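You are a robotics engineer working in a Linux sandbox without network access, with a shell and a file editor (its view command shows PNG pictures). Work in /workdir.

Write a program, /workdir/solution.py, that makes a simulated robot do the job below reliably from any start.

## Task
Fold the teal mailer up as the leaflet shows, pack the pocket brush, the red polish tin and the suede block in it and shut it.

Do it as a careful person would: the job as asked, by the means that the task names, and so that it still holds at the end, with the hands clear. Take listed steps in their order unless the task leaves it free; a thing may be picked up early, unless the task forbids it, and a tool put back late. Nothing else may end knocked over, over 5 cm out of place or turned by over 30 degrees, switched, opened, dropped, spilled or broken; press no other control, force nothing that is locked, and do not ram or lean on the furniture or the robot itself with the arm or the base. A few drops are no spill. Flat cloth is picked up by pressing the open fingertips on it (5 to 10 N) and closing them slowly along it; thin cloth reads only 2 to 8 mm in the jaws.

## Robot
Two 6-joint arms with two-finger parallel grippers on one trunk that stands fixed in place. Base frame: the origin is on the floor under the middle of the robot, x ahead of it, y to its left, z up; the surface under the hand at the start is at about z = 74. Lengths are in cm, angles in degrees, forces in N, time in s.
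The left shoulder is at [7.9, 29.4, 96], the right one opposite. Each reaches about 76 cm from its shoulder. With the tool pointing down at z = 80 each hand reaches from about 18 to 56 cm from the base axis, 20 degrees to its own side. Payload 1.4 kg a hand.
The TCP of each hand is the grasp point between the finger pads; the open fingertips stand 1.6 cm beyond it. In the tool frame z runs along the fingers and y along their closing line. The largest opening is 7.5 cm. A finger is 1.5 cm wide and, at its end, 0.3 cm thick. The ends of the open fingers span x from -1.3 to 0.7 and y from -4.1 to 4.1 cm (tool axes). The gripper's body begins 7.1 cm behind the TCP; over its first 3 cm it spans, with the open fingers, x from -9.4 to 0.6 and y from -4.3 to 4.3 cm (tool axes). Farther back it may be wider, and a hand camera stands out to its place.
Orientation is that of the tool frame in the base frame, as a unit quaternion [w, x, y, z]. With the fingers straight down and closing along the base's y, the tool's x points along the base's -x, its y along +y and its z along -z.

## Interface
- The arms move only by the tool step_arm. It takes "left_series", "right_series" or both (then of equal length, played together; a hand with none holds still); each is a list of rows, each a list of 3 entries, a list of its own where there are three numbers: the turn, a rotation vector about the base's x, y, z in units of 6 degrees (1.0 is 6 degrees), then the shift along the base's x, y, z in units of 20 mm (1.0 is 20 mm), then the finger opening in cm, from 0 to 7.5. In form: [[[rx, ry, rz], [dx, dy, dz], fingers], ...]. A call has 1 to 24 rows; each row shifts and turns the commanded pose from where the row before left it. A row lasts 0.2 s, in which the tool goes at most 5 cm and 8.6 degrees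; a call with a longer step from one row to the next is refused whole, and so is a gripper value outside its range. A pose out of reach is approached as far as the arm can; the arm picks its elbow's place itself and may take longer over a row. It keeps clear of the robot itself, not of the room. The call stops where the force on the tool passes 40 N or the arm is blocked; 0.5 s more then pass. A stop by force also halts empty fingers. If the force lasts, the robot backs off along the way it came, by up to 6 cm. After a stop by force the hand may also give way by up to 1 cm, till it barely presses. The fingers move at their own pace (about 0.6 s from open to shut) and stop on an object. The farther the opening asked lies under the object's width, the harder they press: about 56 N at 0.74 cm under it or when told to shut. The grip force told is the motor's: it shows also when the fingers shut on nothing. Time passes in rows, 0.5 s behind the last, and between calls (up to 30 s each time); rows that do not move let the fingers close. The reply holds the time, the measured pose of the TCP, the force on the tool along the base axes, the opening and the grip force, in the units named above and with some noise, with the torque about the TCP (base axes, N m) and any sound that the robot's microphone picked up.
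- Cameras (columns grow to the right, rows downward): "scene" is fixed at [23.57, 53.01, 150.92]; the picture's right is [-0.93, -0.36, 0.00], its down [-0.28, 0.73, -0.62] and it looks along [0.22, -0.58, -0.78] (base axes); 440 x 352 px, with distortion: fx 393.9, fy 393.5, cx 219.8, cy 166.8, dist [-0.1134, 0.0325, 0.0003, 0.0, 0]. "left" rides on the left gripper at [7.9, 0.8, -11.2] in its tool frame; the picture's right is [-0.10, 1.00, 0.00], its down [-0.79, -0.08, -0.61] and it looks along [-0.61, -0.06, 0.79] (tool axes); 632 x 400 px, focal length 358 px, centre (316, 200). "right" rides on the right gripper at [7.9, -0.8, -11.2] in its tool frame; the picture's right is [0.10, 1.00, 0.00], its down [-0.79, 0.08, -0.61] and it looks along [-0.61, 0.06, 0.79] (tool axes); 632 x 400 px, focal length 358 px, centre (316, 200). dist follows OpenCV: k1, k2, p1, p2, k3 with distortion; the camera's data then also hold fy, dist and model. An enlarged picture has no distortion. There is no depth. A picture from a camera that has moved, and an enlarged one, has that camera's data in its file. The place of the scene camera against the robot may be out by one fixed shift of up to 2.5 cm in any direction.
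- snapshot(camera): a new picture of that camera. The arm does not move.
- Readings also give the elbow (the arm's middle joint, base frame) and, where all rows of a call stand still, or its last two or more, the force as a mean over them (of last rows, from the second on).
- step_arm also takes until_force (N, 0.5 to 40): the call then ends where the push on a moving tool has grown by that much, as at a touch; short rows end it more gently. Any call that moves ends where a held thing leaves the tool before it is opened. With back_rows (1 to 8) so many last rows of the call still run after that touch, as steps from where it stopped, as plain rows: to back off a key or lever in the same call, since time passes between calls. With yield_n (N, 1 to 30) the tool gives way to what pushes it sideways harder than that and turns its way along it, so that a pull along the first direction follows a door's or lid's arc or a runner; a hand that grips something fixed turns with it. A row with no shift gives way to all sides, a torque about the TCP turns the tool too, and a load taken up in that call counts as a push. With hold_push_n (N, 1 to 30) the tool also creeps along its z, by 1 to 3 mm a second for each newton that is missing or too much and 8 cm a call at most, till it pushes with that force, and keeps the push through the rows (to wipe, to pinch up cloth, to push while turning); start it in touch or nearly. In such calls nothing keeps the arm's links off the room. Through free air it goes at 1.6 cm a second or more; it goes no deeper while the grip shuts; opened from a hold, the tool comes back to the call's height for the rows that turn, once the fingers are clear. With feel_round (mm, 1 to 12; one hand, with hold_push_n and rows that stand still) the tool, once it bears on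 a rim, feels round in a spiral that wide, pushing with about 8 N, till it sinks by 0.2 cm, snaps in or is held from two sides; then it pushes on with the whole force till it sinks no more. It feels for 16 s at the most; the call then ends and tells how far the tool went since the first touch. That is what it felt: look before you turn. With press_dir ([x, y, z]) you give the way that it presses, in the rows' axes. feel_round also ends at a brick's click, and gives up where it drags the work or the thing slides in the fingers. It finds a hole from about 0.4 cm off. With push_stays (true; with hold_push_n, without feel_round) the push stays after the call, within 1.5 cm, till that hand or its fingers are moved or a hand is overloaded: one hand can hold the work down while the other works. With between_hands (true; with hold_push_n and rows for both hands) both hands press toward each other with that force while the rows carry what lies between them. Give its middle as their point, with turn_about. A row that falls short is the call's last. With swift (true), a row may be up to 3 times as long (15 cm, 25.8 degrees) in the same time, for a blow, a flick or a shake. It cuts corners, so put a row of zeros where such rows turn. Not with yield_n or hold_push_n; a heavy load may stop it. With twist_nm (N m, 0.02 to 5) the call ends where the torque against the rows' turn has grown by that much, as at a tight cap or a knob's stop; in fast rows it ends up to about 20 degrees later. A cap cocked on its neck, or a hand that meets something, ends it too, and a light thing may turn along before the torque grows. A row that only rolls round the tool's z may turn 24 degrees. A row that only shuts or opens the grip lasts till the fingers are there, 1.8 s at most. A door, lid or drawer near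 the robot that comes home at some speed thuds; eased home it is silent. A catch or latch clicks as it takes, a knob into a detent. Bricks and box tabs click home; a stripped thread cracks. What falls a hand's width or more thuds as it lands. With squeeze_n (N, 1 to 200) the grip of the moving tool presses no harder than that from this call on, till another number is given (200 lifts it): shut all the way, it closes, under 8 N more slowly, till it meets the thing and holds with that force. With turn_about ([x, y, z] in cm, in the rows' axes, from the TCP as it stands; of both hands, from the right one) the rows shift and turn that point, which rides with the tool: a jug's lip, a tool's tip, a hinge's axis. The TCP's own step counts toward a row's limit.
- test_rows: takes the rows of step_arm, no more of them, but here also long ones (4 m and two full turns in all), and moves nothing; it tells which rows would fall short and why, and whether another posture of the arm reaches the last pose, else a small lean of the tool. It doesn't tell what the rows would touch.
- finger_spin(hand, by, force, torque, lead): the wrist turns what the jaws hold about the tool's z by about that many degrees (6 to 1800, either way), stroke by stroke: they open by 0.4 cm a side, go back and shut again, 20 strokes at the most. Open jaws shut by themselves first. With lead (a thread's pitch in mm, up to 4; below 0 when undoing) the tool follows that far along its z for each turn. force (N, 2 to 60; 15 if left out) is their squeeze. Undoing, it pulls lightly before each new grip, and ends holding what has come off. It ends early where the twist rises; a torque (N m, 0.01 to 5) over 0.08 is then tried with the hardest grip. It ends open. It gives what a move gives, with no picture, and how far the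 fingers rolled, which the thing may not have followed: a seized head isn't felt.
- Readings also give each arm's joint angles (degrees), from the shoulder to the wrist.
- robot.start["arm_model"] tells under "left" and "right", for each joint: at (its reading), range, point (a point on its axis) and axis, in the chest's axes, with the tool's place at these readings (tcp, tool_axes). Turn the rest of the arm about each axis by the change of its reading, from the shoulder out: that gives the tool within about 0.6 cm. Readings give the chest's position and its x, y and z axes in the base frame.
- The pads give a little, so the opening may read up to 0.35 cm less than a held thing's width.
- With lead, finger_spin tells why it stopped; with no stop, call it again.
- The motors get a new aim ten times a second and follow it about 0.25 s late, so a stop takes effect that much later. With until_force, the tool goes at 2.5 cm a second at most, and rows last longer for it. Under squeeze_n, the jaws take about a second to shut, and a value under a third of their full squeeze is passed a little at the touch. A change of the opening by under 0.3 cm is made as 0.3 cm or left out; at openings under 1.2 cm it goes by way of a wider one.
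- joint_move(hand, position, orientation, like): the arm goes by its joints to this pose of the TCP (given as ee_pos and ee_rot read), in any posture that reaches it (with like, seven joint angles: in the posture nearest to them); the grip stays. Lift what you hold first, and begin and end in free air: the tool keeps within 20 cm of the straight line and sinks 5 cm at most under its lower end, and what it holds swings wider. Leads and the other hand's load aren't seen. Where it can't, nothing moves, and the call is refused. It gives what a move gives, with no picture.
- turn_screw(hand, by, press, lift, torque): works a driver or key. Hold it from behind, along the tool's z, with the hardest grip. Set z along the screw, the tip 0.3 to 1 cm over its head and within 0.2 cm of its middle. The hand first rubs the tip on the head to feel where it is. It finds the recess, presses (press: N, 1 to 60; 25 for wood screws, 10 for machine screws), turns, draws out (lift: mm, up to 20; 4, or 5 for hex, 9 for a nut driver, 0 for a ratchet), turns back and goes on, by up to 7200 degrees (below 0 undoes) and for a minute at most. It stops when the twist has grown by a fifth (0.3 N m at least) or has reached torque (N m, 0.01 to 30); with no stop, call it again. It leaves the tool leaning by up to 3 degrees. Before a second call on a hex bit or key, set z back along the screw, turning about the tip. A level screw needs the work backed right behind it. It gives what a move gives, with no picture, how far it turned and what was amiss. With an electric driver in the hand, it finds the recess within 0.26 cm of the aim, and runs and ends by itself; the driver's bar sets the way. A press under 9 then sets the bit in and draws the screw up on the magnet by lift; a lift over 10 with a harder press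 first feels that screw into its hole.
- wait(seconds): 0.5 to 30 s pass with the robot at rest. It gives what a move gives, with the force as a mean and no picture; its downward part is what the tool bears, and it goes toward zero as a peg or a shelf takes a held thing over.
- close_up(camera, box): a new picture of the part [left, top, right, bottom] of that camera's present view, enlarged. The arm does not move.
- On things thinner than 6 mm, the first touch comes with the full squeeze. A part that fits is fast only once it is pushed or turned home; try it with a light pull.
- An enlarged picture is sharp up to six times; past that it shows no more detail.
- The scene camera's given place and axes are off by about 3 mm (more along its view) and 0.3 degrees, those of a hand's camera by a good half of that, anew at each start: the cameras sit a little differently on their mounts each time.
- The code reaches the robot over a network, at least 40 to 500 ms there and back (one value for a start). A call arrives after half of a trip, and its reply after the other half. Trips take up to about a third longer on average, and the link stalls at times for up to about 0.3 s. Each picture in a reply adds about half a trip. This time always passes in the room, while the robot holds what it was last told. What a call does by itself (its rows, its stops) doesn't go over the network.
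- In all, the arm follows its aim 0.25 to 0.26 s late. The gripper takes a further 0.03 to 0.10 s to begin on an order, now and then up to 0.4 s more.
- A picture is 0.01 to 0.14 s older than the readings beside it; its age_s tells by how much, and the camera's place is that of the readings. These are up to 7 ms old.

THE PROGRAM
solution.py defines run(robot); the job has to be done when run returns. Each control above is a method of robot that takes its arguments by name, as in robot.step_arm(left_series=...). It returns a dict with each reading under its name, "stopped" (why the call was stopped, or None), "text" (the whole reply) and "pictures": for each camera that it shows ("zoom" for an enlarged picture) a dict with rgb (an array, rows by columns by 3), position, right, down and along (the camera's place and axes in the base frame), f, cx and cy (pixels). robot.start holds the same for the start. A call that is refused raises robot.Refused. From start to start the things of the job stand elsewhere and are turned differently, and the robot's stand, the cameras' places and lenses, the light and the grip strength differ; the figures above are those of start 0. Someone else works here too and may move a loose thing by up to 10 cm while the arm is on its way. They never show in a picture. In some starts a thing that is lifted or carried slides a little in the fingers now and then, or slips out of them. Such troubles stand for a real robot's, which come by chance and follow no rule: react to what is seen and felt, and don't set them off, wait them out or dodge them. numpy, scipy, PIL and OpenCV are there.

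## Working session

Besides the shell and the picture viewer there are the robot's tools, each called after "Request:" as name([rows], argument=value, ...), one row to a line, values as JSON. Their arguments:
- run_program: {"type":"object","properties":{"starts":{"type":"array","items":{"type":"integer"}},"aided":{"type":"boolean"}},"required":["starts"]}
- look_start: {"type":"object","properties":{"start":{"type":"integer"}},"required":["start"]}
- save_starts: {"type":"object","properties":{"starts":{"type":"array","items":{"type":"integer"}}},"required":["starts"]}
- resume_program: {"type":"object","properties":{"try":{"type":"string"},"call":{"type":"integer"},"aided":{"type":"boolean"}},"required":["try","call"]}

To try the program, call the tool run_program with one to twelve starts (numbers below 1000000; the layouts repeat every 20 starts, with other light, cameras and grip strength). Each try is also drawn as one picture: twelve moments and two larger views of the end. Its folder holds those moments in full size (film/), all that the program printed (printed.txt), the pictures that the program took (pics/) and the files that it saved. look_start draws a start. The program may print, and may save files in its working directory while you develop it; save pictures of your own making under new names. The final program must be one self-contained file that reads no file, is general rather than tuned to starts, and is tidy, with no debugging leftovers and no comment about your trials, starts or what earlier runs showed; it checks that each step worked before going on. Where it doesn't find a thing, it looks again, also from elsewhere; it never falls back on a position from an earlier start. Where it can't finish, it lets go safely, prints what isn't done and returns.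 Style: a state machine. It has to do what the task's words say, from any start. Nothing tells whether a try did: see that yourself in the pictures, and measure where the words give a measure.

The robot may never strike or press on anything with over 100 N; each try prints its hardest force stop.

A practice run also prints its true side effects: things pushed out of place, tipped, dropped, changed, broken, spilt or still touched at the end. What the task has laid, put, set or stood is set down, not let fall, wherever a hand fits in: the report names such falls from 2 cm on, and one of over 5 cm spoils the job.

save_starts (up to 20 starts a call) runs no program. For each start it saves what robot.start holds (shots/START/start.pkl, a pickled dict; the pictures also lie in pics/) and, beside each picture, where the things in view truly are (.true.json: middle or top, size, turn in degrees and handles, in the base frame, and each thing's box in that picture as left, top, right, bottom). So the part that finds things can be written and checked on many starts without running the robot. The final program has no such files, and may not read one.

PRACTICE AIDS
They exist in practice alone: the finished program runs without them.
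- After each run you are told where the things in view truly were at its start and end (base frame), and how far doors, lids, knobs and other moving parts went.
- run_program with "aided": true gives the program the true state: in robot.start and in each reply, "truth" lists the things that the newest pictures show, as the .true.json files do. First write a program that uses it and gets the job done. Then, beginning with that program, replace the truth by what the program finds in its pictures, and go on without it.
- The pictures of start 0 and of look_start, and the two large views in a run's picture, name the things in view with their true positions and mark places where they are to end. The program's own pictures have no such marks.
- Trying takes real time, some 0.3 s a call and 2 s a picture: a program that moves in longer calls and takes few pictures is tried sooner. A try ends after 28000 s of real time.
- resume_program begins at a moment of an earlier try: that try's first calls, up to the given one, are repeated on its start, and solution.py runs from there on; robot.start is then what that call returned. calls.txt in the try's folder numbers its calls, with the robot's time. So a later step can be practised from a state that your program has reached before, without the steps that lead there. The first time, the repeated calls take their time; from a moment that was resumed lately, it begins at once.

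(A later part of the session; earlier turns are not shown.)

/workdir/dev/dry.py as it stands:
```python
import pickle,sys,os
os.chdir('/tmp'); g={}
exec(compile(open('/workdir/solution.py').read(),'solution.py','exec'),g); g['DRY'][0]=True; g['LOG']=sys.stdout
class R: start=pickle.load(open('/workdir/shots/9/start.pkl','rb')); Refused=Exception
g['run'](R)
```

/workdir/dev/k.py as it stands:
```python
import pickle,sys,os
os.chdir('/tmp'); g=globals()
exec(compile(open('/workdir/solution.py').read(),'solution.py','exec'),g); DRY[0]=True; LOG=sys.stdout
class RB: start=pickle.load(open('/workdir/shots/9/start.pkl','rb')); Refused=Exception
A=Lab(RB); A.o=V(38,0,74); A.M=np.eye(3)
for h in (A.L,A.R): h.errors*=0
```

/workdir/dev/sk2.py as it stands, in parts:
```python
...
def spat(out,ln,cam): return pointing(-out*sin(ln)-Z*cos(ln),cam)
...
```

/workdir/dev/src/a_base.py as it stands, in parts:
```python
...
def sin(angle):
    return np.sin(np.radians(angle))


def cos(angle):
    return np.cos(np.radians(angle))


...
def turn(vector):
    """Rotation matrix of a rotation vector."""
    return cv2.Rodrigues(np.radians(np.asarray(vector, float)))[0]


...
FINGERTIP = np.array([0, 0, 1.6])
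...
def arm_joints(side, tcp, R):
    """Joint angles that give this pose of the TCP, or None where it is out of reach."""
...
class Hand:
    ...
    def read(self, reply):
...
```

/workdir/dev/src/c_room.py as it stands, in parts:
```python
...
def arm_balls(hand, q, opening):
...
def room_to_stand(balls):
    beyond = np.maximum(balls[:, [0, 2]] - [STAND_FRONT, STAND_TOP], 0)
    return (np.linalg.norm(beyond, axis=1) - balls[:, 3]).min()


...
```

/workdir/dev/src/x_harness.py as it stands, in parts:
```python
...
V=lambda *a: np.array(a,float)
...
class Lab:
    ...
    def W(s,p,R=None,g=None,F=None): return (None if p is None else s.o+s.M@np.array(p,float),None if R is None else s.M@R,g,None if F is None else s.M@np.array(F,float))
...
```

View /workdir/view/a.png

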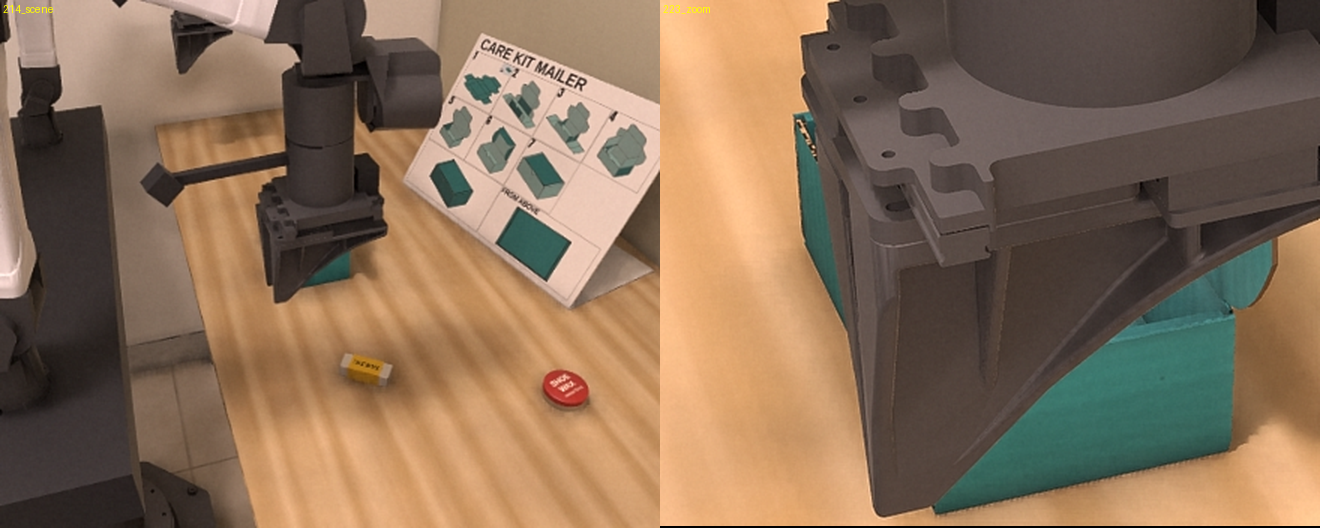

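```bash
cd /workdir
cat > /tmp/j.py <<'E'
exec(open('/workdir/dev/k.py').read())
h=A.L
for cam in (Y,-Y):
  print('cam',cam)
  for hd,o in ((0,(44,0)),(0,(47,0)),(-20,(45,0)),(-40,(44,0)),(20,(45,0)),(-40,(44,-6))):
    A.o=V(*o,74); A.M=turn(hd*Z); r=[]
    for t in (0,45,75,90,105,120):
        p=V(4.85-1.5*sin(t),2,14.65+1.5*cos(t)); T=spat(-X,t,cam); P,R=A.W(p,T)[:2]
        q=arm_joints(1,P-R@FINGERTIP,R); r.append('%s st%.0f'%(np.round(q[[1,2,3,4,5]]).astype(int).tolist(),room_to_stand(arm_balls(h,q,0))) if q is not None else '-')
    print(hd,o,*r[:1],*r[2:])
E
python3 /tmp/j.py
```

```text
cam [0. 1. 0.]
0 (44, 0) - [38, 119, -42, 141, -71] st8 [53, 119, -82, 145, -90] st4 [70, 108, -113, 141, -109] st5 [86, 90, -129, 133, -122] st7
0 (47, 0) - [41, 114, -41, 138, -73] st10 [54, 114, -78, 141, -90] st6 [71, 104, -108, 138, -107] st7 [87, 85, -123, 130, -119] st7
-20 (45, 0) - [35, 128, -56, 117, -82] st8 [50, 128, -88, 118, -90] st4 [67, 119, -112, 117, -98] st5 [82, 102, -127, 113, -104] st7
-40 (44, 0) - [32, 136, -63, 92, -90] st8 [48, 135, -94, 92, -90] st5 [66, 126, -117, 92, -90] st5 [81, 109, -130, 91, -91] st7
20 (45, 0) - [45, 97, -7, 159, -47] st13 [58, 103, -71, 165, -90] st7 [81, 84, -120, 159, -133] st7 [97, 62, -131, 146, -147] st3
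-40 (44, -6) - [37, 125, -57, 98, -88] st8 [51, 125, -86, 98, -90] st5 [67, 115, -107, 98, -92] st6 [82, 98, -121, 97, -94] st8
cam [-0. -1. -0.]
0 (44, 0) [58, 33, 89, 90, 119] st19 [30, 137, -56, 133, 104] st7 [48, 137, -95, 136, 90] st3 [67, 126, -124, 133, 76] st4 [83, 109, -140, 126, 65] st6
0 (47, 0) - [33, 131, -55, 130, 103] st9 [49, 131, -91, 132, 90] st6 [67, 121, -118, 130, 77] st7 [83, 104, -133, 123, 68] st9
-20 (45, 0) - [32, 137, -63, 104, 94] st9 [48, 136, -95, 105, 90] st6 [66, 127, -118, 104, 86] st7 [81, 110, -132, 102, 83] st9
-40 (44, 0) - [33, 134, -61, 78, 87] st12 [49, 133, -92, 77, 90] st9 [66, 124, -115, 78, 93] st10 [81, 107, -129, 79, 96] st12
20 (45, 0) [49, 49, 82, 90, 138] st22 [32, 124, -27, 156, 127] st10 [50, 127, -87, 162, 90] st3 [73, 111, -133, 156, 53] st5 [87, 94, -148, 143, 39] st7
-40 (44, -6) - [37, 125, -57, 85, 89] st12 [51, 125, -86, 85, 90] st10 [67, 116, -108, 85, 91] st10 [82, 99, -121, 86, 92] st12
```

```bash
cd /workdir && ls && ls dev dev/src && cat dev/b.sh dev/v.sh dev/d.sh dev/k.py && wc -l dev/*.py dev/src/*.py
```

```text
dev
pics
runs
shots
solution.py
start0
view
dev:
b.sh
base0.py
base1.py
blank.py
cal1.py
cal2.py
cal3.py
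cal4.py
calfit.pkl
d.sh
dry.py
e1.py
e2.py
e3.py
e4.py
fric.py
fric2.py
fric3.py
k.py
kin.py
kin0.py
model.py
mont.py
mount.py
off.py
overlay.py
reach.py
search.py
shape.py
sk2.py
sk3.py
skills.py
src
stiff.py
stiff2.py
stiff3.py
tips.py
top.py
v.sh
x1.py
x10.py
x11.py
x12.py
x13.py
x14.py
x2.py
x2b.py
x3.py
x4.py
x5.py
x6.py
x7.py
x8.py
x9.py

dev/src:
a_base.py
b_mailer.py
c_room.py
x_harness.py
#!/bin/bash
cd /workdir; (cat dev/src/[a-w]_*.py; python3 - $RES <<'P'
import sys,glob,pickle
a=sys.argv[1:]; print('RESUMED=%r; RES0=%s'%((pickle.load(open(glob.glob('runs/%s_*/told.pkl'%a[0])[0],'rb'))[int(a[1])],a[1]) if a else (None,0)))
P
cat dev/src/x_harness.py dev/skills.py dev/sk2.py dev/sk3.py dev/$1.py; echo "run=safely(run)") > solution.py; python3 -c "import ast;ast.parse(open('solution.py').read())"
#!/bin/bash
# v.sh cols scale : log + montage of last run
cd /workdir; R=$(ls -d runs/* | tail -1); cut -c1-${W:-230} $R/log.txt; P=$(ls $R/pics/*.png | grep -v /000_); [ -n "$P" ] && python3 dev/mont.py view/a.png ${1:-3} ${2:-1} $P; true
#!/bin/bash
cd /workdir; python3 dev/dry.py | awk '{f=0; for(i=1;i<NF;i++) if(($i=="hands"||$i=="stand"||$i=="table"||$i=="card")&&$(i+1)<1.2||$i=="joint"&&$(i+1)<10) f=1; if(f||!/hands/) print}' | tail -${1:-25} | cut -c1-200
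import pickle,sys,os
os.chdir('/tmp'); g=globals()
exec(compile(open('/workdir/solution.py').read(),'solution.py','exec'),g); DRY[0]=True; LOG=sys.stdout
class RB: start=pickle.load(open('/workdir/shots/9/start.pkl','rb')); Refused=Exception
A=Lab(RB); A.o=V(38,0,74); A.M=np.eye(3)
for h in (A.L,A.R): h.errors*=0
    26 dev/base0.py
    80 dev/base1.py
    39 dev/blank.py
    57 dev/cal1.py
    45 dev/cal2.py
    45 dev/cal3.py
    34 dev/cal4.py
     5 dev/dry.py
    16 dev/e1.py
    27 dev/e2.py
    26 dev/e3.py
    26 dev/e4.py
    13 dev/fric.py
    10 dev/fric2.py
    19 dev/fric3.py
     6 dev/k.py
    48 dev/kin.py
    16 dev/kin0.py
    74 dev/model.py
    12 dev/mont.py
    19 dev/mount.py
     6 dev/off.py
    17 dev/overlay.py
    14 dev/reach.py
    23 dev/search.py
    26 dev/shape.py
   127 dev/sk2.py
    92 dev/sk3.py
    57 dev/skills.py
    13 dev/stiff.py
    10 dev/stiff2.py
    19 dev/stiff3.py
    26 dev/tips.py
    14 dev/top.py
    22 dev/x1.py
     4 dev/x10.py
     2 dev/x11.py
     8 dev/x12.py
     7 dev/x13.py
     6 dev/x14.py
    21 dev/x2.py
    20 dev/x2b.py
    14 dev/x3.py
    21 dev/x4.py
    28 dev/x5.py
    18 dev/x6.py
    10 dev/x7.py
    26 dev/x8.py
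     7 dev/x9.py
   252 dev/src/a_base.py
    91 dev/src/b_mailer.py
    52 dev/src/c_room.py
   134 dev/src/x_harness.py
  1830 total
```

```bash
cd /workdir && cat dev/src/a_base.py
```

```text
"""Folds the teal mailer, packs brush, tin and block in it and shuts it.

Lengths are in cm and angles in degrees. A pose is (place, rotation matrix); a hand's place is the
point between its fingertips. The mailer's frame stands in the middle of its floor, with x toward
the lid and z up.
"""
import cv2
import numpy as np
from scipy.ndimage import map_coordinates
from scipy.optimize import least_squares
from scipy.spatial.distance import cdist
from scipy.spatial.transform import Rotation

TABLE = 74.0
LEFT, RIGHT = 1, -1
SIDE_NAME = {LEFT: 'left', RIGHT: 'right'}
X, Y, Z = np.eye(3)


class Setback(Exception):
    """A step did not work."""


# ---------------------------------------------------------------- geometry

def sin(angle):
    return np.sin(np.radians(angle))


def cos(angle):
    return np.cos(np.radians(angle))


def bearing(vector):
    return np.degrees(np.arctan2(vector[1], vector[0]))


def wrapped(angle):
    return (angle + 180) % 360 - 180


def unit(vector):
    return np.asarray(vector, float) / np.linalg.norm(vector)


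def turn(vector):
    """Rotation matrix of a rotation vector."""
    return cv2.Rodrigues(np.radians(np.asarray(vector, float)))[0]


def turn_between(start, end):
    """Rotation vector that takes one orientation to another."""
    return Rotation.from_matrix(end @ start.T).as_rotvec(degrees=True)


def pointing(fingers, camera):
    """Orientation of a hand whose fingers point one way and whose camera stands out the other."""
    z = unit(fingers)
    x = unit(camera - z * (z @ camera))
    return np.column_stack([x, np.cross(z, x), z])


# ---------------------------------------------------------------- arms

FINGERTIP = np.array([0, 0, 1.6])
WRIST_TO_TCP = np.array([4.4, 0, 16.64])
FLANGE = np.array([[0, 0, 1], [0, 1, 0], [-1, 0, 0]], float)
JOINT_LOW = np.array([-148, -88, 2, -88, 2, -118.0])
JOINT_HIGH = np.array([173, 118, 175, 88, 178, 118.0])
JOINT_PLAY = np.array([0.27, 0.85, 0.47, 0.35, 0.42, 0.41])
JOINT_STIFFNESS = np.radians([80, 80, 80, 12, 11, 10]) * 100  # N cm a degree
OPEN = 7.5
NO_PUSH = np.zeros(3)


def shoulder(side):
    return np.array([6.0, 30.0 * side, 96.0])


def arm_chain(side, q):
    """Elbow, forearm's end, wrist, TCP and tool orientation at these joint angles."""
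    R = turn(-side * q[0] * Z)
    place = shoulder(side) + R @ [2, 0, 0]
    R = R @ turn(q[1] * Y)
    elbow = place + R @ [0, 0, 26.4]
    R = R @ turn((q[2] - 90) * Y)
    forearm = elbow + R @ [24.5, 0, 6]
    R = R @ turn(q[3] * Y)
    wrist = forearm + R @ [7.4, 0, 0]
    R = R @ turn(side * (q[4] - 90) * Z) @ turn(-side * q[5] * X) @ FLANGE
    return elbow, forearm, wrist, wrist + R @ WRIST_TO_TCP, R


def arm_joints(side, tcp, R):
    """Joint angles that give this pose of the TCP, or None where it is out of reach."""
    wrist = tcp - R @ WRIST_TO_TCP - shoulder(side)
    swing = bearing(wrist)
    M = turn(-swing * Z) @ R @ FLANGE.T
    yaw = np.degrees(np.arcsin(np.clip(M[1, 0], -1, 1)))
    pitch = (bearing([M[0, 0], -M[2, 0]]) + 90) % 360 - 90
    roll = bearing(((turn(pitch * Y) @ turn(yaw * Z)).T @ M)[1:, 1])
    out, up = np.hypot(*wrist[:2]) - 2 - 7.4 * cos(pitch), wrist[2] + 7.4 * sin(pitch)
    upper, lower = 26.4, np.hypot(24.5, 6)
    stretch = (out ** 2 + up ** 2 - upper ** 2 - lower ** 2) / (2 * upper * lower)
    if abs(stretch) > 1:
        return None
    bend = np.degrees(np.arccos(stretch))
    lift = bearing([up, out]) - bearing([upper + lower * cos(bend), lower * sin(bend)])
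    elbow = bend + bearing([24.5, 6])
    return np.array([-side * swing, lift, elbow, pitch - lift - elbow + 90, 90 + side * yaw, -side * roll])


class Hand:
    """One arm: what it reads, what it was told, and by how much its readings are off."""

    def __init__(self, side, reply):
        self.side, self.name = side, SIDE_NAME[side]
        self.errors = np.zeros(15)  # joint zeros, shoulder's shift and turn, camera's turn
        self.camera_shift = np.zeros(3)
        self.finger = 0.0  # where on the closing line pushes act
        self.read(reply)
        self.rest()
        self.opening = min(self.gap, OPEN)

    def read(self, reply):
        rotation = Rotation.from_quat(np.roll(reply[f'{self.name}_ee_rot'], -1)).as_matrix()
        self.reading = np.array(reply[f'{self.name}_ee_pos'], float), rotation
        self.q = arm_joints(self.side, *self.reading)
        if self.q is None:
            self.q = np.delete(reply[f'{self.name}_joint angles'], 2)
        self.gap = float(reply[f'{self.name}_finger_gap'])
        self.force = np.array(reply[f'{self.name}_contact_force'], float)

    def rest(self):
        """Takes the arm's present place as its aim."""
        self.aim, self.told, self.play, self.push = self.q.copy(), self.reading, np.zeros(6), NO_PUSH

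    def pose_at(self, q, errors=None):
        errors = self.errors if errors is None else errors
        *_, tcp, R = arm_chain(self.side, q + errors[:6])
        lean, root = turn(errors[9:12]), shoulder(self.side)
        return root + errors[6:9] + lean @ (tcp + R @ FINGERTIP - root), lean @ R

    def joints_for(self, place, R, margin=1.0):
        """Readings at which the fingertips truly have this pose, or None."""
        back, root = turn(-self.errors[9:12]), shoulder(self.side)
        q = arm_joints(self.side, root + back @ (place - R @ FINGERTIP - root - self.errors[6:9]), back @ R)
        if q is None:
            return None
        q -= self.errors[:6]
        return q if np.all(q > JOINT_LOW + margin) and np.all(q < JOINT_HIGH - margin) else None

    @property
    def pose(self):
        return self.pose_at(self.q)

    @property
    def goal(self):
        return self.pose_at(self.aim)

    def levers(self, q, finger=0.0):
        """How far a fingertip moves for a radian of each joint; finger is its place on the closing line."""
        def tip(angles):
            place, R = self.pose_at(angles)
            return place + finger * R[:, 1]
        return np.array([tip(q + 0.01 * step) - tip(q) for step in np.eye(6)]) / np.radians(0.01)

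    @property
    def felt(self):
        """The force that the fingertip exerts, from how far the joints lag behind what they were told."""
        told = arm_joints(self.side, *self.told)
        lag = (self.aim if told is None else told) - self.q
        levers = self.levers(self.q, self.finger) / (JOINT_STIFFNESS * JOINT_PLAY)[:, None]
        return np.linalg.lstsq(levers, lag / JOINT_PLAY, rcond=None)[0]

    def order(self, q, push):
        """The pose to ask for so that the arm gets to q, led by as much as its joints stick and give."""
        give = self.levers(q, self.finger) @ push / JOINT_STIFFNESS if push.any() else 0
        return arm_chain(self.side, q + self.play + give)[3:]

    def row(self, q, opening, push):
        """The row of step_arm for these joint angles; what is too long for one row is left for the next."""
        self.play = np.clip(self.play + 8 * (q - self.aim), -JOINT_PLAY, JOINT_PLAY)
        tcp, R = self.order(q, push)
        shift, twist = tcp - self.told[0], turn_between(self.told[1], R)
        share = 1 / max(1, np.linalg.norm(shift) / 4.9, np.linalg.norm(twist) / 8.4)
        self.told = self.told[0] + shift * share, turn(twist * share) @ self.told[1]
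        self.aim, self.opening, self.push = q, opening, push
        return [list(twist * share / 6), list(shift * share / 2), float(opening)]

    def line(self, stops, pace, swivel=6.0):
        """(joints, opening, push) for each row of a straight way through the stops."""
        (place, R), opening, push, way = self.goal, self.opening, self.push, []
        for stop in stops:
            end, end_R, opening, end_push = (old if new is None else new
                                             for old, new in zip((place, R, opening, push), stop))
            twist = turn_between(R, end_R)
            count = max(np.linalg.norm(end - place) / pace, np.linalg.norm(twist) / swivel)
            count = max(1, int(np.ceil(max(count, np.linalg.norm(end_push - push) / 3) - 0.05)))
            for share in np.arange(1, count + 1) / count:
                q = self.joints_for(place + (end - place) * share, turn(twist * share) @ R)
                if q is None:
                    raise Setback(f'the {self.name} hand does not reach {np.round(end)}')
                way.append((q, opening, push + (end_push - push) * share))
            place, R, push = end, end_R, end_push
        return way

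    def swing(self, stops):
        """Like line, but by the joints: for long ways through free air."""
        q, opening, way = self.aim, self.opening, []
        for place, R, end_opening, _ in stops:
            end = self.joints_for(place, R)
            if end is None:
                raise Setback(f'the {self.name} hand does not reach {np.round(place)}')
            opening = opening if end_opening is None else end_opening
            poses = [self.pose_at(q + (end - q) * share) for share in np.linspace(0, 1, 9)]
            count = 8 * max(max(np.linalg.norm(b[0] - a[0]) / 3.2, np.linalg.norm(turn_between(a[1], b[1])) / 6.4)
                            for a, b in zip(poses, poses[1:]))
            count = max(1, int(np.ceil(count)))
            way += [(q + (end - q) * share, opening, NO_PUSH) for share in np.arange(1, count + 1) / count]
            q = end
        return way

    def stay(self, rows, opening=None):
        return [(self.aim, self.opening if opening is None else opening, self.push)] * rows


class Body:
    """Both arms."""

    def __init__(self, robot):
        self.robot = robot
        self.hands = {side: Hand(side, robot.start) for side in (LEFT, RIGHT)}

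    def play(self, ways, **options):
        """Plays the ways of one or both hands. Returns why the robot stopped short, or None."""
        length = max(map(len, ways.values()))
        for first in range(0, length, 24):
            series = {f'{hand.name}_series': [hand.row(*way[min(i, len(way) - 1)])
                                              for i in range(first, min(first + 24, length))]
                      for hand, way in ways.items()}
            reply = self.robot.step_arm(**series, **options)
            for hand in self.hands.values():
                hand.read(reply)
            stopped = reply['stopped'] or next((reply[key] for key in reply if 'out of reach' in key), None)
            if stopped:
                for hand in ways:
                    hand.rest()
                return stopped
        return None
```

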